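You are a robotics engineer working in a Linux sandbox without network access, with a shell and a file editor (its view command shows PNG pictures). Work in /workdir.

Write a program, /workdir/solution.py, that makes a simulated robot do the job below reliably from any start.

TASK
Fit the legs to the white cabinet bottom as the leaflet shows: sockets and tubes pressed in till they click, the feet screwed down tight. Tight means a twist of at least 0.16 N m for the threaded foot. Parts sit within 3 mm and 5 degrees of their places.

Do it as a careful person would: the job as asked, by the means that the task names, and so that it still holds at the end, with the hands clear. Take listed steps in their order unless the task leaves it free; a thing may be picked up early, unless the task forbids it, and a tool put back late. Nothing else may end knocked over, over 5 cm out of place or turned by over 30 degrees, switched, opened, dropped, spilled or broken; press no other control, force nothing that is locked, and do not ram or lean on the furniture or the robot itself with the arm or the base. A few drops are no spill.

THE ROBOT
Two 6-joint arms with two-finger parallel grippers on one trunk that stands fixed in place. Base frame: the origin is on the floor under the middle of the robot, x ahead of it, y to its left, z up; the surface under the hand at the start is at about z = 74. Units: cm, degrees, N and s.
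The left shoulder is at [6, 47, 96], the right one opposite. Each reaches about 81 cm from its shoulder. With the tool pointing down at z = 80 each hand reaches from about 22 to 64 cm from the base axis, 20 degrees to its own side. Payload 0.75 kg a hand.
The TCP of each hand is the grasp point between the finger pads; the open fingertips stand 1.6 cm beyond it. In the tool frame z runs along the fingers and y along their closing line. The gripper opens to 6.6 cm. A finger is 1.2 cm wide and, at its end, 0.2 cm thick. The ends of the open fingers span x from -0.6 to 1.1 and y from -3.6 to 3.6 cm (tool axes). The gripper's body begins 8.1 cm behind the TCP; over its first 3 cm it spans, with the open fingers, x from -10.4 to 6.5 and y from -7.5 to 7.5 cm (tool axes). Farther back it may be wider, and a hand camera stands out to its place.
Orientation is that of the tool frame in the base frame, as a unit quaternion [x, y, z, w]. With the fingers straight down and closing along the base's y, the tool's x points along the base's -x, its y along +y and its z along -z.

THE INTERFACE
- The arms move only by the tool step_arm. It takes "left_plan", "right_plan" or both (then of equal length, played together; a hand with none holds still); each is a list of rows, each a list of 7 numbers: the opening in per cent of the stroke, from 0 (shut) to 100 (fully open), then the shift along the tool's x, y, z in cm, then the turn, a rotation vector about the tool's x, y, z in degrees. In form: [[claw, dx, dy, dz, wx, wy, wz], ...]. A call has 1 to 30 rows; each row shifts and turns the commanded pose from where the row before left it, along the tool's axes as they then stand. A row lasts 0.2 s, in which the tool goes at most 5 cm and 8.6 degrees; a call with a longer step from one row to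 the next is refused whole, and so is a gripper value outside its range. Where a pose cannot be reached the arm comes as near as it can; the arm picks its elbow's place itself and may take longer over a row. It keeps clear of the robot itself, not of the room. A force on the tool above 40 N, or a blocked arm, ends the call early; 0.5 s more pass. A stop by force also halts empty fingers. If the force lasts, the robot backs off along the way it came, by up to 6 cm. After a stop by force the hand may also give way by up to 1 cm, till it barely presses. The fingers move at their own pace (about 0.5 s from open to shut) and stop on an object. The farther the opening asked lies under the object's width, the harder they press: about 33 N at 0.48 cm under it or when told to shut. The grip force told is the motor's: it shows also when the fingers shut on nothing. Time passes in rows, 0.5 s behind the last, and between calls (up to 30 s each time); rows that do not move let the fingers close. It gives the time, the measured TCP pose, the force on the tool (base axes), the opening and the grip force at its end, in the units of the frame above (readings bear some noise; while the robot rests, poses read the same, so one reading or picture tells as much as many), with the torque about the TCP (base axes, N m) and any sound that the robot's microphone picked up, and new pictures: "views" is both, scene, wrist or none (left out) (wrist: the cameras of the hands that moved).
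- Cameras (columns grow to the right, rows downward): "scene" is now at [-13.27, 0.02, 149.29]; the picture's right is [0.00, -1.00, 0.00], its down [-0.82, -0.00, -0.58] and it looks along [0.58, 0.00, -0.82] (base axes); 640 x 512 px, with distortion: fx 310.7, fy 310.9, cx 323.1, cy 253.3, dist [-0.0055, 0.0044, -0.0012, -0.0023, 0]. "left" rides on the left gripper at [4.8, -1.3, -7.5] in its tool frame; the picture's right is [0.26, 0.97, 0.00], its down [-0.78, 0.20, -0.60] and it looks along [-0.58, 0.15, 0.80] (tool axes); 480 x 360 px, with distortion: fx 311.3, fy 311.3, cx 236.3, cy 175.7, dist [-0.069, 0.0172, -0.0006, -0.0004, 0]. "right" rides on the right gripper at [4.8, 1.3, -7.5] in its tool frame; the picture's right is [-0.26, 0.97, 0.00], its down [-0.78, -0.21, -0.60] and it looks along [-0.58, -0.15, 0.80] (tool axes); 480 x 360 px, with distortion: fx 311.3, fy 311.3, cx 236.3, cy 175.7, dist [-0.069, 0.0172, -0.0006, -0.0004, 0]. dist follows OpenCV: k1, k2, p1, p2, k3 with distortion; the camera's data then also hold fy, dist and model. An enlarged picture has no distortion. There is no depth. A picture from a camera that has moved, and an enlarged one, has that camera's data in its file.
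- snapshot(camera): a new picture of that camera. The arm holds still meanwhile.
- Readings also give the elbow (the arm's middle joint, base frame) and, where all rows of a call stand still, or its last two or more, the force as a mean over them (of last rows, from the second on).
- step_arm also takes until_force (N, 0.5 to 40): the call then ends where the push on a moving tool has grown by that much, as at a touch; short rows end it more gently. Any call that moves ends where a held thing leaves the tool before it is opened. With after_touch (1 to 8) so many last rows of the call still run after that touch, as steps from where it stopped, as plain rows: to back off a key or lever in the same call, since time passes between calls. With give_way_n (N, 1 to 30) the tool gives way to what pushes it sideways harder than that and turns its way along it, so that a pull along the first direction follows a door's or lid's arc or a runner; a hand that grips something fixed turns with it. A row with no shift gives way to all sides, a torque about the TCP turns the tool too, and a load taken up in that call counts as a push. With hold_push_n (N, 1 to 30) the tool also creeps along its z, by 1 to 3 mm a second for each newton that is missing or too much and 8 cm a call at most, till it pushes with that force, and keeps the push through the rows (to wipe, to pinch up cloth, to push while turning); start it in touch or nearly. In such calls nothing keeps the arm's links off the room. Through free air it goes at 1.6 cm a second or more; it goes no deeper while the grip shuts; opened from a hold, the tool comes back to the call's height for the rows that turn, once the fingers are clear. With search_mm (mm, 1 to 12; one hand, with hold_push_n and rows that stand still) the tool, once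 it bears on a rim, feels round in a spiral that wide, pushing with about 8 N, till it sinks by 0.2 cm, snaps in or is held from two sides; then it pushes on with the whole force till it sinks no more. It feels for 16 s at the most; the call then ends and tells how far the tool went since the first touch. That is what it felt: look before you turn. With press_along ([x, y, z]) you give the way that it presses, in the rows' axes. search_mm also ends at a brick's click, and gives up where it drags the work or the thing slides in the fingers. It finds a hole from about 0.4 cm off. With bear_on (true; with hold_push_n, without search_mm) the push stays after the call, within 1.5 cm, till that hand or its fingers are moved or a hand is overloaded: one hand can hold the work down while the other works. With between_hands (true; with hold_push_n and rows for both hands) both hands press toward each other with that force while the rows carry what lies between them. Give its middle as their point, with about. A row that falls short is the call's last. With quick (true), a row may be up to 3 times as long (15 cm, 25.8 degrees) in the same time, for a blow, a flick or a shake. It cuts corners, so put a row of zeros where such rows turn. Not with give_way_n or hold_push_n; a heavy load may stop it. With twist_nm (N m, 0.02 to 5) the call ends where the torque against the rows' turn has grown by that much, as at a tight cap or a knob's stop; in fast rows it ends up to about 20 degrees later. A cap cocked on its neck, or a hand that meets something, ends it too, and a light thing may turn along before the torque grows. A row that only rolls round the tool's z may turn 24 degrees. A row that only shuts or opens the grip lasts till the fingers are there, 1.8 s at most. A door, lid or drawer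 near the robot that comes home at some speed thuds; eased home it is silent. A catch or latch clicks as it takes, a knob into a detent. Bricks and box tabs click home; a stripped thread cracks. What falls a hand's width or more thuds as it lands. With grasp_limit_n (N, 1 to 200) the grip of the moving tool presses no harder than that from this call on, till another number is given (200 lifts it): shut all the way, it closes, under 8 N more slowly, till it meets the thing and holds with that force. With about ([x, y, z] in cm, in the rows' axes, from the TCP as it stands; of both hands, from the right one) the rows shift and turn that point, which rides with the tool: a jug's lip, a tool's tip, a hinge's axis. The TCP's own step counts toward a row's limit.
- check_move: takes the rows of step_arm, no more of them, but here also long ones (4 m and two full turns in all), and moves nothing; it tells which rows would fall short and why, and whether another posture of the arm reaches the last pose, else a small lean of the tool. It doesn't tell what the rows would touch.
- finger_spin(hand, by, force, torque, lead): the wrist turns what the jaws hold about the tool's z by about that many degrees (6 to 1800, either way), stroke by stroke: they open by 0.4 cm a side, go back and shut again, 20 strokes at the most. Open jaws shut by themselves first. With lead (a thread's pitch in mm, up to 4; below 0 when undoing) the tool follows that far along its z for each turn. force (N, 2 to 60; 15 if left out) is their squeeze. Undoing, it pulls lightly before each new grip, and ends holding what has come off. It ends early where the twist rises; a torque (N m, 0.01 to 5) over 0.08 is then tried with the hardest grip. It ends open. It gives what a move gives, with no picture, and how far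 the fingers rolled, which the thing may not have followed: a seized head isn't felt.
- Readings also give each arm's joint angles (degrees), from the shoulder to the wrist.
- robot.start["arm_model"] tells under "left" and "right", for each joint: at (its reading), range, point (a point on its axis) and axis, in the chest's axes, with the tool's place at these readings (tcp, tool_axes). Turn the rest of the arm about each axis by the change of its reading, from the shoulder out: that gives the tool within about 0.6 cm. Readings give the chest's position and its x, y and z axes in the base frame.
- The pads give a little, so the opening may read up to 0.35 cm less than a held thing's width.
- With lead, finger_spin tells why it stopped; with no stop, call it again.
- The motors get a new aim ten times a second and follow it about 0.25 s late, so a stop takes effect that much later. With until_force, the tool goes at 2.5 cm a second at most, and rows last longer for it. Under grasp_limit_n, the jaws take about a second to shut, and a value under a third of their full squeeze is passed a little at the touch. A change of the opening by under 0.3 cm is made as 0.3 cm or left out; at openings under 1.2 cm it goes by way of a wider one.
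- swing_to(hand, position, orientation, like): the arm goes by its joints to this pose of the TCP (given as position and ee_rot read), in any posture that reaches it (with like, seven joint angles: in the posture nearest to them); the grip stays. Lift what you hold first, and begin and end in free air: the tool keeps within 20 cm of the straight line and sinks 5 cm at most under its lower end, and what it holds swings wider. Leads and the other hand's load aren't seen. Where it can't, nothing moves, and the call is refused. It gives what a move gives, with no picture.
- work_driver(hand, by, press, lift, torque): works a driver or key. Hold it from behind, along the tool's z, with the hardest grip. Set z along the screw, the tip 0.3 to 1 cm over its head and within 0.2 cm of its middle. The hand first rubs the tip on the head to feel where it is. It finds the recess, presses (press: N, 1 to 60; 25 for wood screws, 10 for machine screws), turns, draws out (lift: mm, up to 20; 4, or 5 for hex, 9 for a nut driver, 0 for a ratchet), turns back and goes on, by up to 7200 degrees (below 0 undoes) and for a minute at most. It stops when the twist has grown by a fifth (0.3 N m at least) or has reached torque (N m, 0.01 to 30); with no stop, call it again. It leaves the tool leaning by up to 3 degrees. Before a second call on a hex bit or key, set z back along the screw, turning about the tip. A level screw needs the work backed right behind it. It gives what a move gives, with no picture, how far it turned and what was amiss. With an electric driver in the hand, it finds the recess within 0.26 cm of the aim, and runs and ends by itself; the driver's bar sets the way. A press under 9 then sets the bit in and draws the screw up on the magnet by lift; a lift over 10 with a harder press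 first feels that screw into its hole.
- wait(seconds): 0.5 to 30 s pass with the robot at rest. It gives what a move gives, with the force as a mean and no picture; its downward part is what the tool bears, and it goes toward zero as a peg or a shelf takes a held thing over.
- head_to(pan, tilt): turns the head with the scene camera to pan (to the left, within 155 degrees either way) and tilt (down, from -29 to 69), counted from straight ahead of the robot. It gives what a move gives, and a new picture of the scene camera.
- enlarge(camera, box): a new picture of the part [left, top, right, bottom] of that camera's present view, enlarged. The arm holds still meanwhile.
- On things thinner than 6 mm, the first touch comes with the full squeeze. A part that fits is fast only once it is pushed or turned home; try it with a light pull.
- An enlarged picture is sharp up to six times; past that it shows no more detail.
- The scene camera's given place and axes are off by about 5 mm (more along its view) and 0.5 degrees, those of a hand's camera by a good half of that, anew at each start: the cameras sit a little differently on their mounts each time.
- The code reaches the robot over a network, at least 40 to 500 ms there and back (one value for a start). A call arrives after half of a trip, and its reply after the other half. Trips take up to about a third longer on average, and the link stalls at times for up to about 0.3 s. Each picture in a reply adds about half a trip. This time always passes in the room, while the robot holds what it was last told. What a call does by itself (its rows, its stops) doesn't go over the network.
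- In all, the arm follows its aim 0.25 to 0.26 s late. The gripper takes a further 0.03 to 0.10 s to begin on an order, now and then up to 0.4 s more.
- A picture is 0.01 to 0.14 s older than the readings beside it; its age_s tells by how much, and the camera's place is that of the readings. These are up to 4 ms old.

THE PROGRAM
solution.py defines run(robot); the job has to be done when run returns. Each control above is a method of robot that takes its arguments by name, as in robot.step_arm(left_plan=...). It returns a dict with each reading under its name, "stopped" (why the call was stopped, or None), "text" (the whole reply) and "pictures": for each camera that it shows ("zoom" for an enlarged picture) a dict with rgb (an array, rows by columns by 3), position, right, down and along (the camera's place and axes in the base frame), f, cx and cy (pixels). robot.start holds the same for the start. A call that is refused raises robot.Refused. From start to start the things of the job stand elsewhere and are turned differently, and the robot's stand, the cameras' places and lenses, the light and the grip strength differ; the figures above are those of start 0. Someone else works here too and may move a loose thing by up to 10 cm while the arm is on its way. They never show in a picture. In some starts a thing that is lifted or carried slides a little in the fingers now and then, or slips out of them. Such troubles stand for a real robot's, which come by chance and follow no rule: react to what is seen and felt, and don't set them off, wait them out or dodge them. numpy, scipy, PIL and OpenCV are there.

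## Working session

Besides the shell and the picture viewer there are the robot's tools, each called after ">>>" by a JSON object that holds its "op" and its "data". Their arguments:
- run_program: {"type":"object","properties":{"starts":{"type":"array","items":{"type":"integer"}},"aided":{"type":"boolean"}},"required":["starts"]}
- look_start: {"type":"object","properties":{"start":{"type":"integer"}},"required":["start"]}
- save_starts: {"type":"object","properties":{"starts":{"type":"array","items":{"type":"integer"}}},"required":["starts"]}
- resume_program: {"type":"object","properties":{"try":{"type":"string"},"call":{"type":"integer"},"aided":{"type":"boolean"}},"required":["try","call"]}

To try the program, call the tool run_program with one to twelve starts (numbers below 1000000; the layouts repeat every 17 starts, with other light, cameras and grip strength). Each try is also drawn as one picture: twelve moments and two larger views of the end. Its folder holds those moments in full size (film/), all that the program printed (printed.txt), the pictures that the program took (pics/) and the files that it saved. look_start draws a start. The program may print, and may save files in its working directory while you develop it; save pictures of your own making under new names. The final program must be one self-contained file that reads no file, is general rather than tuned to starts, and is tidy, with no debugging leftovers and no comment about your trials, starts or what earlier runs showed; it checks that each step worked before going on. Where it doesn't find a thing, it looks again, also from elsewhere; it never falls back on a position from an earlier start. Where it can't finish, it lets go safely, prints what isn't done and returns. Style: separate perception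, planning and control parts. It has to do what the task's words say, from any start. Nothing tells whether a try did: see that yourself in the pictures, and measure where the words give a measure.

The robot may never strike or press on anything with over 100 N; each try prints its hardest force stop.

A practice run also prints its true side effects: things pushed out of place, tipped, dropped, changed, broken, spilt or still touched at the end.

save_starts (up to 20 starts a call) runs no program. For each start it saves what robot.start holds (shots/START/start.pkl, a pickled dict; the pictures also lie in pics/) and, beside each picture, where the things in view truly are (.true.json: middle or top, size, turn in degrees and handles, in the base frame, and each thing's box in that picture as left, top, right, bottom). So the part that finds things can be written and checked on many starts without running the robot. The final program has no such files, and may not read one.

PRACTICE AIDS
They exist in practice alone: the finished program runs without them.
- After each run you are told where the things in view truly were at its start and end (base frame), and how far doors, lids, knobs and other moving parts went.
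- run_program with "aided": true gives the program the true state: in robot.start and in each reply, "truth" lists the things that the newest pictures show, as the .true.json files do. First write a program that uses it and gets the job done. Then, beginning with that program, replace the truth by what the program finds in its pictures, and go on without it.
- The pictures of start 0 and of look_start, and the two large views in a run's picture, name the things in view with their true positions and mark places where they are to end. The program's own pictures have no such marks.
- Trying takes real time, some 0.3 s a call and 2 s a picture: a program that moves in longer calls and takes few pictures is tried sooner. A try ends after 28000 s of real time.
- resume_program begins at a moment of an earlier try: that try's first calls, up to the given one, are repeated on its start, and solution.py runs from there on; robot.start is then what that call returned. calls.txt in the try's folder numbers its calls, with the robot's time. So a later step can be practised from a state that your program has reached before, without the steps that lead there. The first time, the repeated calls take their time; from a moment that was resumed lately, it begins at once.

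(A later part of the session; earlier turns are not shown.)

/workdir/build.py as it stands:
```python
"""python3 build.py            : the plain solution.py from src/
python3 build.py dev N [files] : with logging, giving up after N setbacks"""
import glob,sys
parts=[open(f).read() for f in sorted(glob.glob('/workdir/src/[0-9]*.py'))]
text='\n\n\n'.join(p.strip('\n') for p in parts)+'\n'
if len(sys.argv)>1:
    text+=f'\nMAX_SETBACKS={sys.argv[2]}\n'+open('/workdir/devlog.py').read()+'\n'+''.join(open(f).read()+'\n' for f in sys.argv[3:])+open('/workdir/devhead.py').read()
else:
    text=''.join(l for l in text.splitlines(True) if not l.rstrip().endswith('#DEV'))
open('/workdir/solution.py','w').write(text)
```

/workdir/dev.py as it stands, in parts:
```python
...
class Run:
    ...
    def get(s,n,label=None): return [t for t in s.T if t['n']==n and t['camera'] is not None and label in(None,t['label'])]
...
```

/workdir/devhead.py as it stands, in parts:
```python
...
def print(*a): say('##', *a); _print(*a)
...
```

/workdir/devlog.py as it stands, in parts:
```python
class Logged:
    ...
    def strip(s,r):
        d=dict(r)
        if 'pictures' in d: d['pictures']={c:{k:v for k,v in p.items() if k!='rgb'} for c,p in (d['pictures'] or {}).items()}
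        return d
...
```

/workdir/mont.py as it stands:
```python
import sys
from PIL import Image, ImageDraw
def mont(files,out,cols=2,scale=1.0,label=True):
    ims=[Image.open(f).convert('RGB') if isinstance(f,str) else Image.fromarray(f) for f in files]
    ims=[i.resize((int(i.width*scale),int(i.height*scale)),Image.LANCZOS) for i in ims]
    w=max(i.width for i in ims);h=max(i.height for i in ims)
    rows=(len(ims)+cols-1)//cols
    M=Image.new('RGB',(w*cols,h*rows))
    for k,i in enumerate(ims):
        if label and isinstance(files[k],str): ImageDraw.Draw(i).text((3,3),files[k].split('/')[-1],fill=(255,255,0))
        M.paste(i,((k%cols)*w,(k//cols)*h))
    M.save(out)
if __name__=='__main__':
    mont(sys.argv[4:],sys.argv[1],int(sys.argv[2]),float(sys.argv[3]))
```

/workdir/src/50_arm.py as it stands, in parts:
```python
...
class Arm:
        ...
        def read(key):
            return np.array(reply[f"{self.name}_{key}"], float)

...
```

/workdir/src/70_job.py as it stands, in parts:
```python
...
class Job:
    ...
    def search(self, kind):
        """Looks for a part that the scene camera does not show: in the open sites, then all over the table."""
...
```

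```bash
cd /workdir; python3 build.py dev 16; cat src/39_eyes.py; grep -h "! " runs/03[0-3]*/dev.txt | grep -v "snap None" | sed 's/^ *[0-9]* *[0-9]* *//' | cut -c1-130 | sed 's/row [0-9]*/row N/' | sort | uniq -c | sort -rn | head -20
```

```text
# ======================================================================================
# Perception: keeping the world up to date
# ======================================================================================


class Eyes:
    """Takes pictures, and keeps the world up to date with what they show."""

    def __init__(self, robot):
        self.robot, self.world = robot, None
        self.error = np.zeros(6)        # of the scene camera's told pose
        self.boxes = []
        self.doubted = []               # parts that a closer look did not bear out

    # ---- the scene camera

    def turn_head(self, tilt):
        view = Picture.of(self.robot.head_to(pan=0, tilt=tilt)["pictures"]["scene"])
        top, bottom = view.project([(82, 0, TABLE), (16, 0, TABLE)])[:, 1]
        left, right = view.project([(30, 66, TABLE), (30, -66, TABLE)])[:, 0].clip(0, view.size[0] - 1)
        width = 1.25 * (bottom - top)
        self.boxes = [[int(u), int(top), int(u + width), int(bottom)] for u in np.linspace(left, right - width, 3)]

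    def tiles(self):
        return [Picture.of(self.robot.enlarge(camera="scene", box=box)["pictures"]["zoom"]) for box in self.boxes]

    def overview(self, tiles):
        return Overview([Picture(t.rgb, t.focal, t.centre, nudge(t.camera, self.error)) for t in tiles])

    def first_look(self):
        """Finds the table and what stands on it; None if the panel does not show."""
        for tilt in (52, 48, 56):
            self.turn_head(tilt)
            tiles, self.error = self.tiles(), np.zeros(6)
            for refining in (True, True, False):
                overview = self.overview(tiles)
                panel, boards = overview.panel(), overview.boards()
                if panel and refining:
                    self.error += camera_error(overview.picture, [panel] + boards)
            if panel:
                table, leaflet = overview.table([panel] + boards), overview.leaflet(panel)
                self.world = World(table, leaflet, panel, boards, home=panel.pose, bench=panel.pose)
                self.note_parts(overview)
                return self.world
        return None

    def survey(self, parts=True):
        """Looks at the table again; False if the panel does not show."""
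        overview = self.overview(self.tiles())
        world = self.world
        panel = overview.again(world.panel, TABLE + PANEL_THICKNESS, overview.white, world.fitted() + world.placed())
        if panel is None:
            return False
        world.panel_seen(panel)
        if parts:
            world.boards = [overview.again(b, TABLE + BOARD_THICKNESS, overview.brown) or b for b in world.boards]
            world.leaflet = overview.leaflet(panel) or world.leaflet
            self.note_parts(overview, world.perched())
        return True

    def note_parts(self, overview, kept=(), least=0.3):
        """Takes the loose parts that this overview shows, beside those that are kept."""
        world = self.world
        finder = PartFinder(overview, world.slabs, world.leaflet + world.fitted() + world.placed() + list(kept),
                            world.table)
        found = finder.find([p for p in world.parts if p not in kept])

        def belief(thing):
            return finder.scores[thing] - 0.3 * sum(
                other.kind is thing.kind and length(other.middle - thing.middle) < 1.5 for other in self.doubted)

        found = list(kept) + sorted((thing for thing in found if belief(thing) > least), key=belief, reverse=True)
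        world.parts = [p for kind in KINDS for p in [p for p in found if p.kind is kind][:world.missing(kind)]]
        trace("survey", parts=[(p.kind.name, p.pose, finder.scores.get(p)) for p in found], panel=world.panel.pose)  #DEV

    # ---- the hands' cameras

    def calibrate(self, arm):
        """Teaches the arm where its camera truly stands now; False if the picture does not tell."""
        picture, world = arm.look(), self.world
        screens = fingers(arm.gap, arm.tool) + world.parts + world.fitted()
        camera, fit = camera_pose(picture, world.slabs, screens, 1 if len(arm.cal.views) > 2 else 4)
        say(f"   view {fit.score:.2f} miss {offset(picture.camera, camera)}")  #DEV
        if fit.score > 0.45:
            arm.cal.learn(arm.q, camera, fit.information)
        return fit.score > 0.45

    def scan(self, arm):
        """Adds the loose parts that this hand's camera shows."""
        picture = tidied(arm.look(), fingers(arm.gap, arm.tool), self.world)
        self.note_parts(Overview([picture]), self.world.parts, 0.8)

    def part(self, arm, expected):
        """The loose part under the hand, as it truly lies; None if it is not there."""
        world = self.world
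        screens = fingers(arm.gap, arm.tool) + [t for t in world.things(expected)
                                                if t.distance(expected.middle) < 8]
        picture = arm.look()
        seen, score = find_part(picture, expected, screens, world.slabs)
        for kind in KINDS if score < 0.55 else ():
            other, better = find_part(picture, kind.at(expected.middle, expected.pose), screens, world.slabs)
            if better > max(score + 0.1, 0.55) and len(world.loose(kind)) < world.missing(kind):
                seen, score = other, better
        trace("part", picture, [seen], screens, expected=expected.pose, kind=expected.kind.name)  #DEV
        say(f"   part {score:.2f} at {seen.middle} tilt {seen.tilt:.0f} off {seen.middle - expected.middle}")  #DEV
        if score < 0.45 or length(seen.middle - expected.middle) > 3:
            self.doubted.append(expected)
            world.parts.remove(expected)
            return None
        world.parts[world.parts.index(expected)] = seen
        return seen

    def load(self, arm, picture):
        """Notes how the part lies in the hand; False if it does not show there."""
        expected = part(arm.load.kind, arm.tool @ arm.load.pose)
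        seen, score = find_held(picture, expected, arm.tool, fingers(arm.gap, arm.tool))
        trace("held", picture, [seen], fingers(arm.gap, arm.tool), expected=expected.pose, kind=seen.kind.name)  #DEV
        say(f"   held {score:.2f} gap {arm.gap} moved {offset(arm.load.pose, inverse(arm.tool) @ seen.pose)}")  #DEV
        if score > 0.35:
            arm.load = part(seen.kind, inverse(arm.tool) @ seen.pose)
        return score > 0.35

    def panel(self, arm, picture, site, lately=False, strict=False):
        """Notes where the panel lies as this hand sees it, which it may have done lately. False if it is not
        found; when strict, also if too little of it can show."""
        world = self.world
        screens = fingers(arm.gap, arm.tool) + world.parts + world.placed() + ([arm.carried] if arm.load else [])
        things, centre = [world.panel] + world.fitted(), apply(world.panel.pose, (*site, 0))
        motion, score = find_panel(picture, things, centre, screens, search=not lately)
        if score is None:
            say("   panel hidden")  #DEV
            return not strict
        if lately and score < 0.6:
            motion, score = max([(motion, score + 0.03), find_panel(picture, things, centre, screens, search=True)],
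                                key=lambda pair: pair[1])
        say(f"   panel {score:.2f} moved {offset(world.seat(site, SOCKET), motion @ world.seat(site, SOCKET))}")  #DEV
        trace("panel", picture, [Thing(t.shape, motion @ t.pose, t.kind) for t in things], screens)  #DEV
        found = score > 0.55 and abs((apply(motion, centre) - centre)[2]) < 0.4
        if found:
            world.panel = Thing(PANEL, motion @ world.panel.pose)
        return found

    def height(self, arm, picture, site, kind, lately=False):
        """How high over its seat the part in this site stands; None if none stands in it the right way up,
        as it may have been seen to lately."""
        seat, screens = self.world.seat(site, kind), fingers(arm.gap, arm.tool)
        doubt = [0.06, 0.06, 0.4, 2, 2, 2]
        fits = [fit_thing(picture, part(kind, seat @ shift(0, 0, z)), doubt, screens)
                for z in (0, kind.play / 2, kind.play, kind.entry)]
        seen, score = max(fits, key=lambda pair: pair[1])
        flipped = fit_thing(picture, seen.flipped(), doubt, screens)[0]
        upright = lately or evidence(picture, flipped, screens) < 1.08 * evidence(picture, seen, screens)
        trace("height", picture, [seen], screens)  #DEV
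        say(f"   height {score:.2f} miss {(inverse(seat) @ seen.pose)[:3, 3]} tilt {seen.tilt:.1f} upright {upright}")  #DEV
        return seen.pose[2, 3] - seat[2, 3] if score > 0.42 and upright and self.world.in_site(seen, site) else None

    def stray(self, arm, site, kind):
        """Takes a part that lies on this site, but not as it should, for a loose one."""
        world = self.world
        world.pending = None
        world.parts = [p for p in world.parts if p not in world.near(site, 1.5)]
        world.parts.append(part(kind, world.seat(site, kind) @ shift(0, 0, kind.entry)))
        seen = self.part(arm, world.parts[-1])
        if seen and seen.kind is kind and world.in_site(seen, site):
            world.parts.remove(seen)
            world.pending = site
     21 ! None stopped in row N (left hand): the torque grew by the amount asked; the commanded pose is now the measured one
      7 ! None stopped in row N (right hand): the torque grew by the amount asked; the commanded pose is now the measured one
      2 ! None stopped in row N (right hand): the held thing left the tool; the commanded pose is now the measured one
      2 ! None stopped in row N (left hand): the held thing left the tool; the commanded pose is now the measured one
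      1 ! thud, thud, thud, thud None
      1 ! None stopped in row N (right hand): the force on the tool passed its limit at 40 N (the readings are from after the stop); the 
```

```bash
cd /workdir; cat src/35_scene.py; cat src/15_things.py
```

```text
# ======================================================================================
# Perception: the table from above
# ======================================================================================

FIELD = np.array([[15.0, -70.0], [80.0, 70.0]])     # the part of the table top that is looked at
PIXELS_A_CM = 10.0


def overhead(tiles):
    """Joins pictures that were taken from one place into one that looks straight down from there."""
    eye = tiles[0].eye
    camera = pose(np.array([[0, -1, 0], [-1, 0, 0], [0, 0, -1.0]]), eye)
    focal, centre = [PIXELS_A_CM * (eye[2] - TABLE)] * 2, PIXELS_A_CM * (FIELD[1] - eye[:2])[::-1]
    rows, columns = (PIXELS_A_CM * (FIELD[1] - FIELD[0])).astype(int)
    view = Picture(np.zeros((rows, columns, 3)), focal, centre, camera)
    points = view.ground(np.stack(np.meshgrid(np.arange(columns), np.arange(rows)), -1), TABLE)
    depth = np.full((rows, columns), -np.inf)
    for tile in tiles:
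        pixels = tile.project(points)
        inside = np.minimum(pixels, tile.size - pixels).min(-1)
        colours, better, both = tile.colours(pixels), inside > depth, (inside > 0) & (depth > 0)
        if both.sum() > 500:
            colours *= np.median((view.rgb[both] + 1) / (colours[both] + 1), axis=0)
        view.rgb[better], depth[better] = colours[better], inside[better]
    return view


def sight_of(picture, thing, move, screens=(), spacing=5.0):
    """The thing in the picture; move(x) is the nudge of the thing for the unknowns x."""
    to_camera = inverse(picture.camera)
    return Sight(picture, thing.shape, lambda x: to_camera @ thing.moved(move(x)).pose,
                 [(s.shape, to_camera @ s.pose) for s in screens], spacing)


def level(x):
    """The nudge of a thing that slides on the table by x, y and a turn."""
    return np.array([x[0], x[1], 0, 0, 0, x[2]])


def ramp(x, low, high):
    return np.clip((x - low) / (high - low), 0, 1).astype(np.float32)


class Overview:
    """The overhead picture, and how much each pixel looks like the panel, a board or a part."""

    def __init__(self, tiles):
        self.picture = picture = overhead(tiles)
        smooth = cv2.GaussianBlur(picture.rgb, (0, 0), 1.5) + 1
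        (left, top), (right, bottom) = picture.project([(62, 50, TABLE), (32, -50, TABLE)]).astype(int)
        wood = smooth / np.median(smooth[top:bottom:3, left:right:3].reshape(-1, 3), axis=0)
        self.brightness = wood.mean(-1)
        warmth = (wood[..., 0] - wood[..., 2]) / (wood[..., 0] + wood[..., 2])
        self.grey = ramp(warmth - 0.3 * np.maximum(0.5 - self.brightness, 0), -0.07, -0.125)
        self.white = self.grey * ramp(self.brightness, 0.7, 1.0)
        self.brown = ramp(warmth, -0.02, 0.035)

    def slab_guesses(self, shape, top, colour, count=5):
        """Poses at which the top face of a slab matches the picture's edges and colours best."""
        view, step = self.picture, 4
        maps = np.concatenate([view.edge_maps(8), colour[None]])[:, ::step, ::step]
        points, ways = shape.edges(1000 * UP, 1.0)
        points, ways = points[points[:, 2] == 0], ways[points[:, 2] == 0]
        grid = np.linspace(-0.9, 0.9, 6)
        inner = np.array([(u, v, 0) for u in grid for v in grid]) * points.max(0)
        scale = view.focal[0] / (view.eye[2] - top) / step
        pad = int(scale * length(points).max()) + 1
        rows, columns = maps.shape[1:]
        maps = np.pad(maps, ((0, 0), (pad, pad), (pad, pad)))
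        best, best_yaw = np.zeros((rows, columns), np.float32), np.zeros((rows, columns))
        for yaw in range(0, 180, 3):
            R = view.camera[:3, :3].T @ turn("z", yaw)[:3, :3]
            at = np.round(scale * np.vstack([points, inner]) @ R[:2].T).astype(int) + pad
            kinds = np.r_[direction_index(ways @ R.T, 90), [8] * len(inner)]
            match = sum(maps[k, v:v + rows, u:u + columns] for k, (u, v) in zip(kinds, at))
            best_yaw[match > best] = yaw
            best = np.maximum(best, match)
        guesses = []
        for _ in range(count):
            v, u = np.unravel_index(np.argmax(best), best.shape)
            guesses.append(Thing(shape, shift(view.ground((step * u, step * v), top)) @ turn("z", best_yaw[v, u])))
            cv2.circle(best, (int(u), int(v)), int(3 * scale), 0, -1)
        return guesses

    def slabs(self, shape, top, colour, count):
        """The best matches of a slab that do not overlap."""
        ranked = []
        for guess in self.slab_guesses(shape, top, colour, 3 * count):
            thing, score = fit_slab(self.picture, guess)
            ranked.append((score + colour[self.picture.silhouette([thing])].mean(), thing))
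        found = []
        for score, thing in sorted(ranked, key=lambda pair: -pair[0]):
            if score > 0.85 and all(length(thing.middle - other.middle) > 19 for other in found):
                found.append(thing)
        return found[:count]

    def panel(self):
        return next(iter(self.slabs(PANEL, TABLE + PANEL_THICKNESS, self.white, 1)), None)

    def boards(self):
        return self.slabs(BOARD, TABLE + BOARD_THICKNESS, self.brown, 2)

    def again(self, thing, top, colour, riders=()):
        """A slab that was last known so, with these parts standing on it; None if it does not show."""
        yaw = heading(thing.pose[:3, 0])

        def fitted(guess):
            T = shift(*guess.middle[:2], top) @ turn("z", yaw + wrap(heading(guess.pose[:3, 0]) - yaw, 180))
            screens = [part(rider.kind, T @ inverse(thing.pose) @ rider.pose) for rider in riders]
            seen, score = fit_slab(self.picture, Thing(thing.shape, T), screens, (14, 8, 5, 3, 2))
            free = self.picture.silhouette([seen]) & ~self.picture.silhouette(screens)
            return score + colour[free].mean(), seen

        def better(best, guesses):
            return max([best] + [fitted(guess) for guess in guesses], key=lambda pair: pair[0])

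        best = fitted(thing)
        if best[0] < 1.25 or thing.apart(best[1].pose) > 0.5:
            guesses = self.slab_guesses(thing.shape, top, colour)
            best = better(best, [guess for guess in guesses if length(guess.middle - thing.middle) < 18])
        if best[0] < 1.7:       # an upper edge may have been laid on a lower one
            best = better(best, [best[1].moved(level((x, 0, 0))) for x in (-1.1, 1.1)])
        say(f"   slab {best[0]:.2f} moved {offset(thing.pose, best[1].pose)}") if thing.shape is PANEL or length(best[1].middle - thing.middle) > .15 else 0  #DEV
        return best[1] if best[0] > 0.85 else None

    def table_edge(self, slabs, outward):
        """The first long line beyond the slabs in this direction, as (n, d): the table is where n . p < d."""
        view, outward = self.picture, np.array(outward, float)
        along = np.cross(outward, UP)
        free = cv2.dilate(view.silhouette(slabs).astype(np.uint8), np.ones((25, 25))) == 0
        centre = np.r_[slabs[0].middle[:2], TABLE]
        begin, run = (((slabs[0].corners - centre) @ outward).max() + 1, 45) if outward[0] else (50, 22)
        outs, runs, slopes = np.arange(begin, 80, 0.1), np.arange(-1, 1, 0.02) * run, np.arange(-0.15, 0.15, 0.005)
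        points = centre + (outs[:, None, None] + slopes[:, None] * runs)[..., None] * outward + runs[:, None] * along
        at = np.round(view.project(points)).astype(int)
        seen = view.inside(at)
        at = at.clip(0, view.size - 1)
        seen &= free[at[..., 1], at[..., 0]]
        strength = view.edge_maps(3)[4 if outward[0] else 0][at[..., 1], at[..., 0]]
        match = (strength * seen).sum(-1) / (seen.sum(-1) + 25)
        if match.max() < 0.3:
            return outward, (np.c_[FIELD, [0, 0]] @ outward).max()
        first = np.argmax(match.max(1) > max(0.3, 0.6 * match.max()))
        row, column = np.unravel_index(np.argmax(match[first:first + 8]), (8, len(slopes)))
        normal = unit(outward - slopes[column] * along)
        return normal, normal @ (centre + outs[first + row] * outward)

    def table(self, slabs):
        return Table([self.table_edge(slabs, outward) for outward in ((-1, 0, 0), (0, 1, 0), (0, -1, 0))])

    def leaflet(self, panel):
        """A block that holds the standing leaflet: the wide pale patch that runs out at the top of the picture."""
        view, size = self.picture, int(6 * PIXELS_A_CM)
        pale = ((self.grey > 0.5) & ~view.silhouette([panel])).astype(np.uint8)
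        pale = cv2.morphologyEx(np.pad(pale, ((size, 0), (0, 0)), mode="edge"), cv2.MORPH_CLOSE, np.ones((5, 5)))
        pale = cv2.morphologyEx(pale, cv2.MORPH_OPEN, np.ones((size, size)))[size:]
        patches = [c[:, 0] for c in cv2.findContours(pale, cv2.RETR_EXTERNAL, cv2.CHAIN_APPROX_SIMPLE)[0]]
        patches = [c for c in patches if c[:, 1].min() == 0 and abs(view.ground(c, TABLE)[:, 1].mean()) < 45]
        if not patches:
            return []
        base = view.ground(cv2.convexHull(max(patches, key=cv2.contourArea))[:, 0], TABLE)
        corners = [base + step for step in ((-1, 0, 0), (20, 0, 0), (7, 0, 27), (14, 0, 27))]
        return [Thing(Shape([Block(np.vstack(corners))]), np.eye(4))]


def fit_slab(picture, thing, screens=(), reaches=(10, 5, 3, 2)):
    fit = fit_edges([sight_of(picture, thing, level, screens)], [1.5, 1.5, 5], reaches=reaches)
    return thing.moved(level(fit.x)), fit.score


def camera_error(picture, slabs):
    """The nudge of the camera under which slabs of known size, lying level, fit the picture best."""
    def place(k):
        return lambda x: inverse(nudge(picture.camera, x)) @ nudge(slabs[k].pose, level(x[6 + 3 * k:]))

    sights = [Sight(picture, thing.shape, place(k)) for k, thing in enumerate(slabs)]
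    return fit_edges(sights, [0.1, 0.1, 1.0, 0.6, 0.6, 0.05] + [3, 3, 3] * len(slabs), reaches=(10, 8, 5, 3, 2)).x[:6]
# ======================================================================================
# The things of the job (cm)
# ======================================================================================

TABLE = 74.0
PANEL_THICKNESS, BOARD_THICKNESS = 1.8, 2.7
SITES = [(x, y) for x in (-9.0, 9.0) for y in (-7.8, 7.8)]
PEG_SPREAD = 2.6

PANEL = slab(14, 12, PANEL_THICKNESS, [(x + s * PEG_SPREAD, y, 0.49) for x, y in SITES for s in (-1, 1)])
BOARD = slab(10, 13, BOARD_THICKNESS, [])


def socket_shape():
    lines = outline(3.32, 2.12, 0.5)
    lines += [((-3.32, y, z), (3.32, y, z)) for y in (-2.3, 2.3) for z in (0.18, 0.32)]
    lines += [((x, -2.12, z), (x, 2.12, z)) for x in (-3.5, 3.5) for z in (0.18, 0.32)]
    lines += [((s * 2.1, y, 1.5), (s * 3.32, y, 0.5)) for s in (-1, 1) for y in (-0.1, 0.1)]
    plate = Block([(s * x, t * y, z) for s in (-1, 1) for t in (-1, 1)
                   for x, y, z in ((3.32, 2.12, 0), (3.5, 2.3, 0.18), (3.5, 2.3, 0.32), (3.32, 2.12, 0.5))])
    ribs = [Block([(s * x, y, z) for y in (-0.1, 0.1) for x, z in ((2.0, 0.5), (2.0, 1.55), (3.32, 0.5))])
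            for s in (-1, 1)]
    pegs = [Round(0.45, -1.2, 0, at=(s * PEG_SPREAD, 0)) for s in (-1, 1)]
    return Shape([Round(2.1, 0.5, 2.7, 1.87, 0.5), plate] + ribs + pegs, lines,
                 [(0, 0, 2.7, 2.1), (0, 0, 2.7, 1.87), (0, 0, 0.5, 2.1)],
                 [(0, 0, 2.1, 0.5, 2.7)] + [(s * PEG_SPREAD, 0, 0.45, -1.1, 0) for s in (-1, 1)])


def tube_shape():
    rings = ((8, 1.71), (8, 1.45), (5.78, 1.42), (2.71, 1.9), (2.5, 1.9), (0.2, 1.71), (0, 1.46))
    return Shape([Round(1.71, 0.2, 8, 1.45, 5.75), Round(1.46, 0, 0.2), Round(1.9, 2.5, 2.71)], [],
                 [(0, 0, z, r) for z, r in rings],
                 [(0, 0, 1.71, 0.2, 2.5), (0, 0, 1.71, 2.71, 8)])


def foot_shape():
    rings = ((1.5, 2.37), (1.35, 2.5), (0.14, 2.5), (0, 2.36), (0, 1.36), (-1.5, 1.18))
    return Shape([Round(2.5, 0.14, 1.35), Round(2.36, 0, 1.5), Round(1.36, -1.3, 0), Round(1.18, -1.5, 0)], [],
                 [(0, 0, z, r) for z, r in rings], [(0, 0, 2.5, 0.14, 1.35), (0, 0, 1.36, -1.3, 0)])


@dataclass(eq=False)
class Kind:
    """A kind of part. Its z is its axis, pointing up when it is fitted; its first solid is where it is held."""
    name: str
    shape: Shape
    tones: tuple        # its least and greatest brightness, as against the table's
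    rests: list         # the ways it can lie, as turns about its x and its y
    holds: tuple        # heights on its axis at which it can be pinched
    seat: float         # its height over the panel when fitted
    sunk: float         # how deep its origin stands in its hole in a board
    entry: float        # its height over its seat as it begins to go in
    play: float         # its height over its seat when it lies in its place but is not yet fast
    lying: float        # its tilt when it lies on its side
    slant: float        # the most that the hand may lean while putting it in
    round: bool = True
    oblique: float = 0.0    # how far off its axis a camera has to be to tell its tilt

    @property
    def width(self):
        return 2 * self.shape.solids[0].radius

    @cached_property
    def middle(self):
        return (self.shape.corners.min(0) + self.shape.corners.max(0)) / 2

    @cached_property
    def inner(self):
        """Points spread through the part."""
        corners = self.shape.corners
        points = np.random.default_rng(0).uniform(corners.min(0), corners.max(0), (600, 3))
        return points[self.shape.distance(points) < 0][:70]

    @cached_property
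    def attitudes(self):
        """Its ways of lying, at every heading."""
        found = []
        for about_x, about_y in self.rests:
            span = 360 if about_x % 180 or about_y else 15 if self.round else 180
            found += [turn("z", yaw) @ turn("x", about_x) @ turn("y", about_y) for yaw in range(0, span, 15)]
        return found

    def at(self, middle, attitude):
        return Thing(self.shape, shift(middle) @ pose(attitude[:3, :3]) @ shift(-self.middle), self)


SOCKET = Kind("socket", socket_shape(), (0.0, 0.7),
              [(0, 0), (0, 15), (15, 0), (31, 0), (60, 0), (94, 0), (180, 0), (0, 70), (0, 118)],
              (1.8, 2.5), seat=0.0, sunk=0.0, entry=1.2, play=0.2, lying=94, slant=36, round=False)
TUBE = Kind("tube", tube_shape(), (0.2, 2.0), [(0, 0), (92, 0), (180, 0)],
            (6.3, 7.2, 4.4), seat=0.5, sunk=1.8, entry=2.2, play=0.1, lying=92, slant=52)
FOOT = Kind("foot", foot_shape(), (0.0, 1.3), [(0, 0), (22, 0), (51, 0), (90, 0), (180, 0)],
            (0.85, 1.25), seat=8.5, sunk=0.0, entry=1.5, play=1.2, lying=51, slant=48, oblique=25)
KINDS = (SOCKET, TUBE, FOOT)


@dataclass(eq=False)
class Thing:
    shape: Shape
    pose: np.ndarray
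    kind: Kind = None

    @property
    def middle(self):
        return apply(self.pose, self.kind.middle) if self.kind else self.pose[:3, 3]

    @cached_property
    def corners(self):
        return apply(self.pose, self.shape.corners)

    @property
    def tilt(self):
        return angle(self.pose[:3, 2], UP)

    def moved(self, d):
        """The thing nudged about its middle."""
        about = shift(self.middle)
        return Thing(self.shape, nudge(about, d) @ inverse(about) @ self.pose, self.kind)

    def toward(self, goal, share):
        """The slab slid this share of the way to that pose."""
        return self.moved(share * offset(self.pose, goal) * (1, 1, 0, 0, 0, 1))

    def apart(self, goal):
        """The longest way that a corner of it has to go to that pose."""
        return length(apply(goal, self.shape.corners) - self.corners).max()

    def flipped(self):
        """The part the other way up, with its body where it was."""
        body = self.shape.solids[0]
        return part(self.kind, self.pose @ shift(0, 0, body.low + body.high) @ turn("x", 180))

    def covers(self, point, margin=0.0):
        """Whether the point lies over this slab."""
        return np.all(np.abs(apply(inverse(self.pose), point)[..., :2]) < self.shape.corners.max(0)[:2] + margin, -1)

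    def distance(self, points):
        return self.shape.distance(apply(inverse(self.pose), points))


def part(kind, T):
    return Thing(kind.shape, T, kind)


@dataclass
class Table:
    edges: list

    def inside(self, points):
        """How far these points lie inside the table's edges."""
        return np.min([limit - points @ normal for normal, limit in self.edges], axis=0)


@dataclass
class World:
    """What is known of the table. `legs` holds, for each site on the panel, the parts that are fast there."""
    table: Table
    leaflet: list
    panel: Thing
    boards: list
    home: np.ndarray                    # where the panel belongs
    bench: np.ndarray                   # where it was slid to for the work
    parts: list = field(default_factory=list)
    legs: dict = field(default_factory=lambda: {site: [] for site in SITES})
    pending: tuple = None               # the site whose next part lies in its place but is not yet fast
    threaded: set = field(default_factory=set)      # the sites at which a foot has caught its thread
    handled: tuple = (0.0, 0.0)         # the site at which the panel was last worked on
    staged: Thing = None                # the part that was last set down for a new grasp

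    def panel_seen(self, panel):
        """Takes the panel's new pose. Where someone else has moved it, that is where it belongs."""
        spot = (*self.handled, 0)
        if length(apply(panel.pose, spot) - apply(self.panel.pose, spot)) > 2.5:
            self.home = nudge(self.home, level(offset(self.panel.pose, panel.pose)[[0, 1, 5]]))
        self.panel = panel

    def astray(self, place):
        """How far the panel lies from this pose."""
        return length(self.panel.middle - place[:3, 3])

    @property
    def slabs(self):
        return [self.panel] + self.boards

    def seat(self, site, kind):
        return self.panel.pose @ shift(*site, kind.seat)

    def in_site(self, thing, site):
        """Whether the part stands in this site, fast or not."""
        miss = (inverse(self.seat(site, thing.kind)) @ thing.pose)[:3, 3]
        return length(miss[:2]) < 0.5 and miss[2] < thing.kind.play + 0.7 and thing.tilt < 8

    def sites_near(self, thing, within):
        return [site for site in SITES if length((thing.middle - apply(self.panel.pose, (*site, 0)))[:2]) < within]

    def near(self, site, within):
        """The loose parts that lie so near to this site."""
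        return [p for p in self.parts if site in self.sites_near(p, within)]

    def next_kind(self, site):
        return KINDS[len(self.legs[site])]

    def fitted(self):
        return [part(kind, self.seat(site, kind)) for site, kinds in self.legs.items() for kind in kinds]

    def placed(self):
        """The pending part, if there is one, as high and as low as it may stand."""
        kinds = [self.next_kind(self.pending)] if self.pending else []
        return [part(k, self.seat(self.pending, k) @ shift(0, 0, z)) for k in kinds for z in (0, k.play)]

    def perched(self):
        """The loose parts that lie on a leg, but for those that have turned out to stand in their sites."""
        legs = self.fitted() + self.placed()
        return [p for p in self.parts if p.corners[:, 2].min() > self.panel.middle[2] + 0.3
                and any(length((p.middle - leg.middle)[:2]) < 3.5 for leg in self.fitted())
                and not any(leg.kind is p.kind and length(p.middle - leg.middle) < 2.8 for leg in legs)]

    def things(self, *but):
        return self.slabs + self.leaflet + self.fitted() + self.placed() + [p for p in self.parts if p not in but]

    def beside(self):
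        """The loose parts that do not lie on the panel."""
        return [p for p in self.parts if not self.panel.covers(p.middle)]

    def loose(self, kind):
        return [p for p in self.parts if p.kind is kind]

    def missing(self, kind):
        return sum(kind not in kinds for kinds in self.legs.values())

    def open_sites(self, kind):
        return [site for site, kinds in self.legs.items() if len(kinds) == KINDS.index(kind)]
```

```bash
cd /workdir; cp -r src old/src9; cat ed.py; grep -n "^def excess" -A5 src/00_base.py; grep -n "^def turning" -A6 src/00_base.py; grep -n "^def offset" -A6 src/00_base.py; grep -n "astray\|handled" src/*.py; grep -n -B3 -A3 "not where\|slab .* moved \[ *-\?[1-9]" runs/031_start80/dev.txt | cut -c1-150 | head -60; grep -n "goal\|slide" runs/032_start102/dev.txt | cut -c1-130
```

```text
def sub(f,a,b):
    s=open('/workdir/src/'+f).read(); assert s.count(a)==1,(f,s.count(a),a); open('/workdir/src/'+f,'w').write(s.replace(a,b))
def between(f,a,b,new):
    """replaces from the start of a up to the start of b (b=None: the end)"""
    s=open('/workdir/src/'+f).read(); assert s.count(a)==1,(f,s.count(a),a); i=s.index(a); j=len(s) if b is None else s.index(b,i)
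    open('/workdir/src/'+f,'w').write(s[:i]+new+s[j:])
111:def excess(x, limit, scale):
112-    return (np.maximum(x - limit, 0) / scale) ** 2
113-
114-
115-class Kinematics:
116-    """Closed-form kinematics of one arm, with the link sizes that the robot reports."""
90:def turning(A, B):
91-    """The angle between the axes of two poses."""
92-    return np.degrees(np.arccos(((np.sum(A[..., :3, :3] * B[..., :3, :3], (-1, -2)) - 1) / 2).clip(-1, 1)))
93-
94-
95-def angle(a, b):
96-    return np.degrees(np.arccos(np.clip(np.sum(unit(a) * unit(b), axis=-1), -1, 1)))
85:def offset(A, B):
86-    """The nudge that takes A to B."""
87-    return np.r_[B[:3, 3] - A[:3, 3], rotvec_of(B[:3, :3] @ A[:3, :3].T)]
88-
89-
90-def turning(A, B):
91-    """The angle between the axes of two poses."""
src/15_things.py:167:    handled: tuple = (0.0, 0.0)         # the site at which the panel was last worked on
src/15_things.py:172:        spot = (*self.handled, 0)
src/15_things.py:177:    def astray(self, place):
src/60_moves.py:207:        self.world.handled = site
src/60_moves.py:282:        self.world.handled = site
src/60_moves.py:299:        world.handled = site
src/60_moves.py:355:        self.world.handled = site
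src/70_job.py:238:            if stretched or world.astray(world.bench) > 3:
src/70_job.py:240:        elif self.handles() and world.astray(world.home) > (3 if kind else 4.2):
src/70_job.py:269:    if world.astray(world.home) > 5:
351- 598   1274    ! None stopped in row 6 (left hand): the held thing left the tool; the commanded pose is now the measured one
352- 598   1274    stroke 0 total 145
353- 602   1278    panel 0.17 moved [-0.16  1.65  0.02  0.1   0.01  0.84]
354: 602   1278 ## the panel is not where it was seen
355: 608   1287    slab 1.59 moved [ 7.72  0.01 -0.04  0.04 -0.09  4.46]
356- 612   1305    panel hidden
357- 612   1305    height 0.70 miss [-0.08 -0.02  1.04] tilt 0.6 upright True
358- 615   1314    turn 0-17 miss [-0.05  0.05 -0.01  0.15 -0.01  0.04] torque [-0.08 -0.19  0.11] F [-18.4  12.8  -0.1] gap 4.9
47:  82    172    goal [-10.   0.   0.   0.   0.   0.]
48:  83    174    slide [ 0.61  0.33 -0.09 -0.21 -0.31  1.34] F [12.9 -9.3 -3.9]
50:  86    177    slide [ 0.74  0.29  0.03 -0.03 -0.56  2.17] F [11.8 -8.3 -3.3]
52:  89    181    slide [ 0.73  0.25  0.06  0.02 -0.54  1.54] F [10.5 -8.2 -3.7]
54:  91    183    goal [ 1.4  -1.26 -0.01  0.02 -0.15  1.36]
55:  92    184    slide [-0.28  0.2  -0.02  0.55  0.47 -0.77] F [-8.9 10.1  2. ]
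266: 417    698    goal [-3.97 -0.02 -0.02 -0.07  0.01 -8.05]
267: 418    700    slide [ 0.42 -0.22 -0.02  0.08 -0.25 -0.68] F [10.7  9.5 -4.4]
269: 421    704    slide [ 0.71 -0.23 -0.04  0.11 -0.31 -1.  ] F [10.7  8.9 -3.2]
271: 423    706    goal [-0.83  0.34 -0.04 -0.04  0.09  0.82]
373: 607   1095    goal [ 2.   -1.47 -0.02 -0.06 -0.05 -8.  ]
374: 608   1096    slide [-0.23  0.34 -0.    0.12 -0.08  2.84] F [4.6 9.2 2. ]
376: 611   1100    slide [-0.47  0.46 -0.01  0.25 -0.14  3.08] F [ 4.3 11.5 -3.9]
378: 613   1102    goal [ 1.41 -1.02 -0.05 -0.16  0.06 -5.39]
379: 614   1103    slide [-0.41  0.37 -0.01  0.03  0.1   3.43] F [ 4.7 11.6 -2.3]
466: 772   1429    goal [11.36  3.11 -0.03 -0.03 -0.02 -9.99]
467: 773   1431    slide [-0.43  0.03  0.01 -0.21  0.42  1.25] F [-12.2 -10.1   2.9]
469: 776   1434    slide [-0.56  0.17 -0.03 -0.03  0.25  1.77] F [-12.9 -10.    1.6]
471: 779   1438    slide [-0.56  0.38 -0.   -0.17  0.28  2.17] F [-14.1 -10.8   2.1]
473: 782   1441    slide [-0.51  0.55 -0.02 -0.11  0.4   2.19] F [-14.3 -11.    1. ]
475: 784   1443    goal [ 0.92 -0.86  0.    0.06 -0.05 -2.45]
476: 785   1444    slide [-0.53  0.51 -0.01  0.13  0.07  2.26] F [ 7.2 12.3  2.9]
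```

```bash
cd /workdir; sed -n 335,360p runs/031_start80/dev.txt | cut -c1-170; python3 - <<'E'
from dev import *
R=Run('31:80')
for n in range(590,603):
    name,kw,r=R.L[n]
    h='left'
    print(n,name,len(kw.get(h+'_plan',[])),{k:v for k,v in kw.items() if 'plan' not in k and k not in('position','orientation','like')},r.get('time'),r.get(h+'_position'),r.get(h+'_force'),r.get(h+'_finger_gap'),r.get(h+'_finger_force'),r.get(h+'_joint angles'))
E
echo; grep -n "left the tool" runs/0[23]*/dev.txt | cut -c1-110; echo; python3 - <<'E'
import glob,re
import numpy as np
for f in sorted(glob.glob('/workdir/runs/0[23]*/dev.txt')):
    L=open(f).read().split('\n')
    for i,l in enumerate(L):
        m=re.search(r'slab (\S+) moved \[(.*?)\]',l)
        if m and float(m.group(1))>1.0:
            v=np.array(m.group(2).split(),float)
            if np.hypot(*v[:2])>1.6 or abs(v[5])>6: print(f[14:-8],l.strip()[:90],'<<',L[i-1].strip()[:90])
E
```

```text
 573   1223    panel 0.65 moved [ 0.06  0.05 -0.08 -0.04 -0.05 -0.  ]
 573   1223    place (9.0, -7.8) cost 2.3
 576   1226    held 0.64 gap 4.8 moved [ 0.    0.   -0.    0.1  -0.04 -0.09]
 576   1226    panel 0.74 moved [ 0.03  0.01  0.01 -0.02  0.05 -0.05]
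 577   1227      down [-0.07 -0.06  1.82] bias [0.04 0.03 0.15]
 578   1228      down [ 0.01 -0.05  1.58] bias [0.03 0.06 0.18]
 578   1228    near [ 0.01 -0.05  1.58]
 579   1229    probe [0.04 0.02 1.21] F [ 6.7  8.  12.1]
 579   1229    in [0.04 0.02 1.21] F [ 6.7  8.  12.1]
 580   1230    panel 0.73 moved [ 0.06  0.01  0.01 -0.04  0.07 -0.08]
 589   1251    panel 0.76 moved [ 0.14 -0.2   0.06  0.04  0.   -0.32]
 589   1251    height 0.72 miss [-0.02  0.03  1.19] tilt 0.4 upright True
 592   1261    turn 0-21 miss [-0.11  0.   -0.49  0.39  0.33 -0.05] torque [-0.04 -0.35  0.1 ] F [-16.6  15.1  -0.6] gap 4.87
 592   1261    stroke 105 total 105
 596   1268    panel 0.72 moved [ 0.13 -0.08  0.02  0.03  0.01 -0.27]
 596   1268    height 0.72 miss [-0.04  0.04  1.07] tilt 0.2 upright True
 598   1274    ! None stopped in row 6 (left hand): the held thing left the tool; the commanded pose is now the measured one
 598   1274    stroke 0 total 145
 602   1278    panel 0.17 moved [-0.16  1.65  0.02  0.1   0.01  0.84]
 602   1278 ## the panel is not where it was seen
 608   1287    slab 1.59 moved [ 7.72  0.01 -0.04  0.04 -0.09  4.46]
 612   1305    panel hidden
 612   1305    height 0.70 miss [-0.08 -0.02  1.04] tilt 0.6 upright True
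 615   1314    turn 0-17 miss [-0.05  0.05 -0.01  0.15 -0.01  0.04] torque [-0.08 -0.19  0.11] F [-18.4  12.8  -0.1] gap 4.9
 615   1314    stroke 85 total 85
 619   1321    panel hidden
590 step_arm 5 {} 1253.3 [48.67, 2.16, 87.12] [-8.7, 10.8, 0.3] 6.6 0.0 [52.7, 63.6, 0.0, 22.9, -19.8, 87.4, 56.4]
591 step_arm 6 {'grasp_limit_n': 9} 1256.6 [48.68, 2.16, 86.81] [-3.9, 3.4, 2.0] 4.87 8.4 [52.7, 62.8, 0.0, 25.2, -19.7, 85.7, 56.4]
592 step_arm 19 {} 1261.1 [48.39, 2.3, 85.7] [-16.6, 15.1, -0.6] 4.87 8.5 [44.3, 61.5, 0.0, 27.9, 6.8, 83.9, -57.6]
593 step_arm 3 {'grasp_limit_n': 200} 1262.6 [48.38, 2.34, 85.71] [-0.9, 0.2, 0.2] 6.57 0.0 [44.3, 61.3, 0.0, 28.3, 6.9, 83.7, -57.7]
594 step_arm 15 {} 1266.3 [48.61, 2.16, 87.8] [-5.1, 8.5, 0.1] 6.57 0.1 [52.8, 63.3, 0.0, 22.3, -19.9, 88.2, 56.2]
595 swing_to 0 {'hand': 'left'} 1267.3 [48.58, 2.23, 87.6] [-7.4, 8.7, -2.4] 6.57 0.0 [52.8, 64.1, 0.0, 21.0, -20.0, 89.1, 56.2]
596 step_arm 1 {'views': 'wrist'} 1268.2 [48.71, 2.05, 88.11] [5.5, -9.1, 0.9] 6.57 0.1 [52.8, 64.1, 0.0, 20.1, -20.0, 89.1, 56.1]
597 step_arm 3 {} 1269.9 [48.67, 2.06, 87.4] [-0.5, -1.1, -2.9] 6.57 0.1 [52.7, 62.7, 0.0, 24.1, -19.6, 86.5, 56.7]
598 step_arm 6 {'grasp_limit_n': 9} 1273.5 [48.97, 1.86, 88.09] [4.4, -5.0, 1.1] 3.75 0.1 [52.5, 62.4, 0.0, 23.5, -19.3, 86.1, 56.7]
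599 step_arm 3 {'grasp_limit_n': 200} 1275.0 [48.9, 2.01, 87.69] [-5.8, 8.9, -1.7] 6.6 0.0 [52.5, 62.4, 0.0, 24.2, -19.5, 85.9, 56.7]
600 step_arm 1 {} 1276.1 [48.87, 2.08, 88.16] [-5.2, 6.3, -2.5] 6.6 0.0 [52.7, 63.7, 0.0, 20.9, -20.0, 88.5, 55.8]
601 swing_to 0 {'hand': 'left'} 1277.0 [48.78, 2.11, 88.19] [-6.9, 6.6, -1.9] 6.6 0.2 [52.7, 64.5, 0.0, 19.1, -19.9, 89.7, 55.5]
602 step_arm 1 {'views': 'wrist'} 1277.9 [48.88, 1.95, 88.61] [5.6, -6.8, 1.3] 6.6 0.0 [52.7, 64.3, 0.0, 18.8, -19.9, 89.5, 55.6]

runs/024_start22/dev.txt:370: 563   1103    ! None stopped in row 6 (right hand): the held thing left the tool
runs/024_start28/dev.txt:216: 316    604    ! None stopped in row 4 (right hand): the held thing left the tool
runs/025_start19/dev.txt:256: 375    598    ! None stopped in row 1 (right hand): the held thing left the tool
runs/028_start24/dev.txt:262: 437    868    ! None stopped in row 4 (right hand): the held thing left the tool
runs/028_start27/dev.txt:145: 217    400    ! None stopped in row 4 (right hand): the held thing left the tool
runs/028_start27/dev.txt:451: 753   1400    ! None stopped in row 16 (left hand): the held thing left the tool
runs/030_start66/dev.txt:288: 487   1067    ! None stopped in row 4 (right hand): the held thing left the tool
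runs/031_start80/dev.txt:351: 598   1274    ! None stopped in row 6 (left hand): the held thing left the tool;
runs/032_start106/dev.txt:166: 274    538    ! None stopped in row 5 (left hand): the held thing left the tool
runs/032_start106/dev.txt:257: 445    862    ! None stopped in row 4 (right hand): the held thing left the too

023_start23 90    207    slab 1.81 moved [-1.36 -4.46 -0.01  0.    0.    0.69] << 81    192    put [ 0.01 -0.08 -0.    0.01 -0.18  0.24] F [ 5.7 -7.  11.5]
023_start23 160    345    slab 1.01 moved [ 4.58  4.85  0.    0.    0.   -1.58] << 157    345 ## the right arm was stopped: stopped in row 6 (right hand): the force on the t
023_start23 177    406    slab 1.77 moved [16.32 -7.18  0.    0.    0.    2.66] << 168    391    put [-0.49  0.33 -1.04 -0.42  0.84  0.56] F [-15.6 -11.1   0.7]
023_start32 674   1206    slab 1.39 moved [ -2.47  -5.52   0.08  -0.05  -0.19 -10.4 ] << 668   1196 ## the panel is not where it was seen
023_start32 710   1279    slab 1.09 moved [  7.49 -10.14   0.     0.     0.    -1.23] << 706   1275    panel 0.13 moved [-0.93 -0.33 -0.02 -0.01 -0.15  1.38]
024_start22 557   1078    slab 1.66 moved [ 2.36 -3.87 -0.03  0.    0.02 -2.86] << 551   1069 ## the panel is not where it was seen
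025_start17 575    982    slab 1.73 moved [-0.5  -1.36 -0.03  0.19 -0.27 -8.6 ] << 570    977 ## foot 1 is fast
025_start23 133    312    slab 1.83 moved [-0.69 -3.44  0.    0.    0.    4.16] << 129    306    panel 0.18 moved [-1.29 -0.03 -0.04  0.    0.01 -0.48]
025_start23 167    378    slab 1.47 moved [ 0.51 -2.41  0.    0.    0.    0.08] << 167    378    slab 1.81 moved [ 0.01  0.03  0.07 -0.14 -0.15 -0.06]
028_start27 765   1425    slab 1.85 moved [-1.66 -0.15 -0.04 -0.01 -0.05  0.35] << 760   1420 ## the foot is not in its place
028_start29 672   1322    slab 1.82 moved [ -2.42   1.63   0.06  -0.05   0.17 -15.63] << 666   1314 ## the panel is not where it was seen
029_start57 877   1568    slab 1.67 moved [-2.58 11.99 -0.57 -0.49 -0.43 66.58] << 869   1559 ## the foot slipped out of the right hand
031_start80 608   1287    slab 1.59 moved [ 7.72  0.01 -0.04  0.04 -0.09  4.46] << 602   1278 ## the panel is not where it was seen
032_start102 599   1076    slab 1.83 moved [-1.88 -2.83 -0.02  0.04 -0.09 16.63] << 592   1064 ## the panel is not where it was seen
```

```bash
cd /workdir; p(){ awk -v a=$2 -v b=$3 '$1>=a && $1<=b' runs/$1/dev.txt | cut -c1-170; echo ----; }; p 028_start29 652 680; p 028_start27 742 770; p 029_start57 845 880; p 024_start22 540 565
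```

```text
 655   1300    panel 0.84 moved [ 0.03 -0.08 -0.01  0.01 -0.01 -0.19]
 655   1300    height 0.74 miss [ 0.04 -0.   -0.01] tilt 0.6 upright True
 658   1304    tighten gone 0.76 torque [0.47 0.2  0.14] F [ 9.7 10.7  1. ] moved [ 0.07 -0.2  -0.1 ]
 659   1305    tighten gone 1.21 torque [0.45 0.12 0.2 ] F [ 4.9  7.5 -0.4] moved [ 0.04 -0.21 -0.02]
 660   1307    tighten gone 1.67 torque [0.15 0.4  0.3 ] F [16.5 17.4  3.8] moved [ 0.05 -0.14  0.01]
 661   1308    tighten gone 1.82 torque [0.47 0.19 0.19] F [ 5.3  5.9 -0.5] moved [ 0.02 -0.19 -0.02]
 662   1309    stroke 0 total 1220
 666   1314    panel 0.41 moved [-0.06 -0.09  0.36  0.19  0.37 -6.54]
 666   1314 ## the panel is not where it was seen
 672   1322    slab 1.82 moved [ -2.42   1.63   0.06  -0.05   0.17 -15.63]
 677   1350    panel 0.80 moved [-0.03 -0.01 -0.03  0.04 -0.1  -0.03]
 677   1350    height 0.72 miss [ 0.01 -0.05 -0.04] tilt 0.6 upright True
 679   1353    at grasp [ 0.12 -0.01  0.05  0.13 -0.12 -0.09] F [0.6 1.8 4.2]
 680   1354    goal [ 3.03  4.52  0.01 -0.05  0.09  8.03]
----
 742   1367    turn 40 miss [ 0.1   0.01 -0.11 -0.2  -0.47  0.23] torque [ 0.05 -0.3   0.05] F [10.8 -5.7 -6.9]
 743   1368    turn 60 miss [-0.03  0.    0.13  0.01 -0.    0.36] torque [-0.05 -0.22  0.06] F [-9.2  5.9 -7.4]
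 743   1368    stroke 305 total 915
 748   1380    panel 0.81 moved [ 0.03  0.01  0.01  0.02 -0.01 -0.05]
 748   1380    height 0.69 miss [-0.03  0.    0.18] tilt 0.4 upright True
 751   1389    turn 0 miss [-0.05  0.04 -0.18 -0.    0.35  0.5 ] torque [-0.03 -0.21  0.05] F [-12.    7.2  -1.5]
 752   1395    turn 20 miss [-0.   -0.05 -0.27 -0.01  0.02  0.38] torque [0.04 0.01 0.19] F [10.1 -6.2 -0.9]
 753   1400    ! None stopped in row 16 (left hand): the held thing left the tool; the commanded pose is now the measured one
 753   1400    turn 40 miss [ 0.27  0.26 -0.06  0.06 -0.52  7.72] torque [0.14 0.03 0.01] F [ 0.5  0.4 -0.4]
 753   1400    stroke 290 total 1205
 758   1413    panel 0.52 moved [-0.64  0.19  0.04  0.01 -0.01  1.84]
 758   1413    height 0.28 miss [-0.02 -0.08 -0.48] tilt 1.8 upright True
 759   1414    part 0.39 at [48.74 18.33 85.3 ] tilt 22 off [-0.82 -0.67 -0.53]
 760   1420 ## the foot is not in its place
 765   1425    slab 1.85 moved [-1.66 -0.15 -0.04 -0.01 -0.05  0.35]
 768   1425    slab 1.86 moved [-0. -0.  0.  0.  0.  0.]
----
 847   1502    slab 1.81 moved [-0.    0.05 -0.04  0.05  0.03 -0.03]
 847   1502 foot at [55.73 -6.08 84.27] tilt 0 to (9.0, -7.8) by right cost 2.9
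 849   1515    part 0.48 at [55.53 -6.41 84.26] tilt 18 off [-0.2  -0.33 -0.  ]
 849   1515    pick cost 1.8 lean 27 roll [0. 0. 0.] opening 6.6
 851   1522    at grasp [ 0.04 -0.04 -0.05 -0.16  0.07 -0.1 ] F [-10.1  -9.6   2. ]
 854   1525    held 0.69 gap 4.9 moved [-0.09  0.12 -0.06 -6.09 13.11  5.18]
 854   1525    panel 0.77 moved [-0.53 -0.04  0.64  0.61  0.08  0.36]
 856   1530    ! None stopped in row 7 (right hand): the force on the tool passed its limit at 40 N (the readings are from after the stop); the commanded pose is now the 
 856   1530 ## the right arm was stopped: stopped in row 7 (right hand): the force on the tool passed its limit at 40 N (the readings are from after the stop); the comman
 862   1539    held 0.70 gap 4.86 moved [ 0.03  0.01 -0.17 -0.74  5.35  0.55]
 864   1547    ! None stopped in row 19 (right hand): the force on the tool passed its limit at 40 N (the readings are from after the stop); the commanded pose is now the
 864   1547 ## the right arm was stopped: stopped in row 19 (right hand): the force on the tool passed its limit at 40 N (the readings are from after the stop); the comma
 869   1559 ## the foot slipped out of the right hand
 877   1568    slab 1.67 moved [-2.58 11.99 -0.57 -0.49 -0.43 66.58]
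 877   1568    slab 1.54 moved [0.72 0.15 0.   0.   0.   1.85]
----
 541   1055    panel 0.77 moved [ 0.11 -0.04  0.01  0.   -0.01  0.04]
 541   1055    height 0.77 miss [ 0.03 -0.01 -0.  ] tilt 0.2 upright True
 544   1060    tighten gone 2.31 torque [ 0.2  -0.04  0.05] F [-8.3 -2.4 -4.7] moved [ 0.44 -0.81  0.31]
 545   1061    tighten gone 2.35 torque [0.12 0.1  0.08] F [ 0.1  1.4 -3.2] moved [ 0.47 -0.8   0.33]
 546   1062    tighten gone 2.82 torque [ 0.06 -0.16  0.03] F [-10.5  -4.7  -6. ] moved [ 0.53 -1.    0.15]
 547   1064    tighten gone 2.86 torque [ 0.32 -0.05  0.02] F [-8.7 -4.6 -5.6] moved [ 0.42 -0.98  0.18]
 548   1065    stroke 0 total 1075
 551   1069    panel 0.29 moved [-1.86  0.92  0.68  0.67  0.17 -4.62]
 551   1069 ## the panel is not where it was seen
 557   1078    slab 1.66 moved [ 2.36 -3.87 -0.03  0.    0.02 -2.86]
 559   1088    panel 0.78 moved [ 0.04 -0.01 -0.01  0.07 -0.02  0.01]
 559   1088    height 0.75 miss [-0.02  0.    0.07] tilt 0.6 upright True
 562   1100    turn 0 miss [ 0.16 -0.64 -0.65 -0.71  0.36 -0.09] torque [ 0.11 -0.05  0.19] F [-10.6 -12.8  -3.6]
 563   1103    ! None stopped in row 6 (right hand): the held thing left the tool; the commanded pose is now the measured one
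 563   1103    turn 20 miss [ 0.56 -0.92 -0.04 -0.66 -0.31 -0.75] torque [-0.06  0.21 -0.08] F [11.6  9.5  2.8]
 563   1103    stroke 130 total 130
----
```

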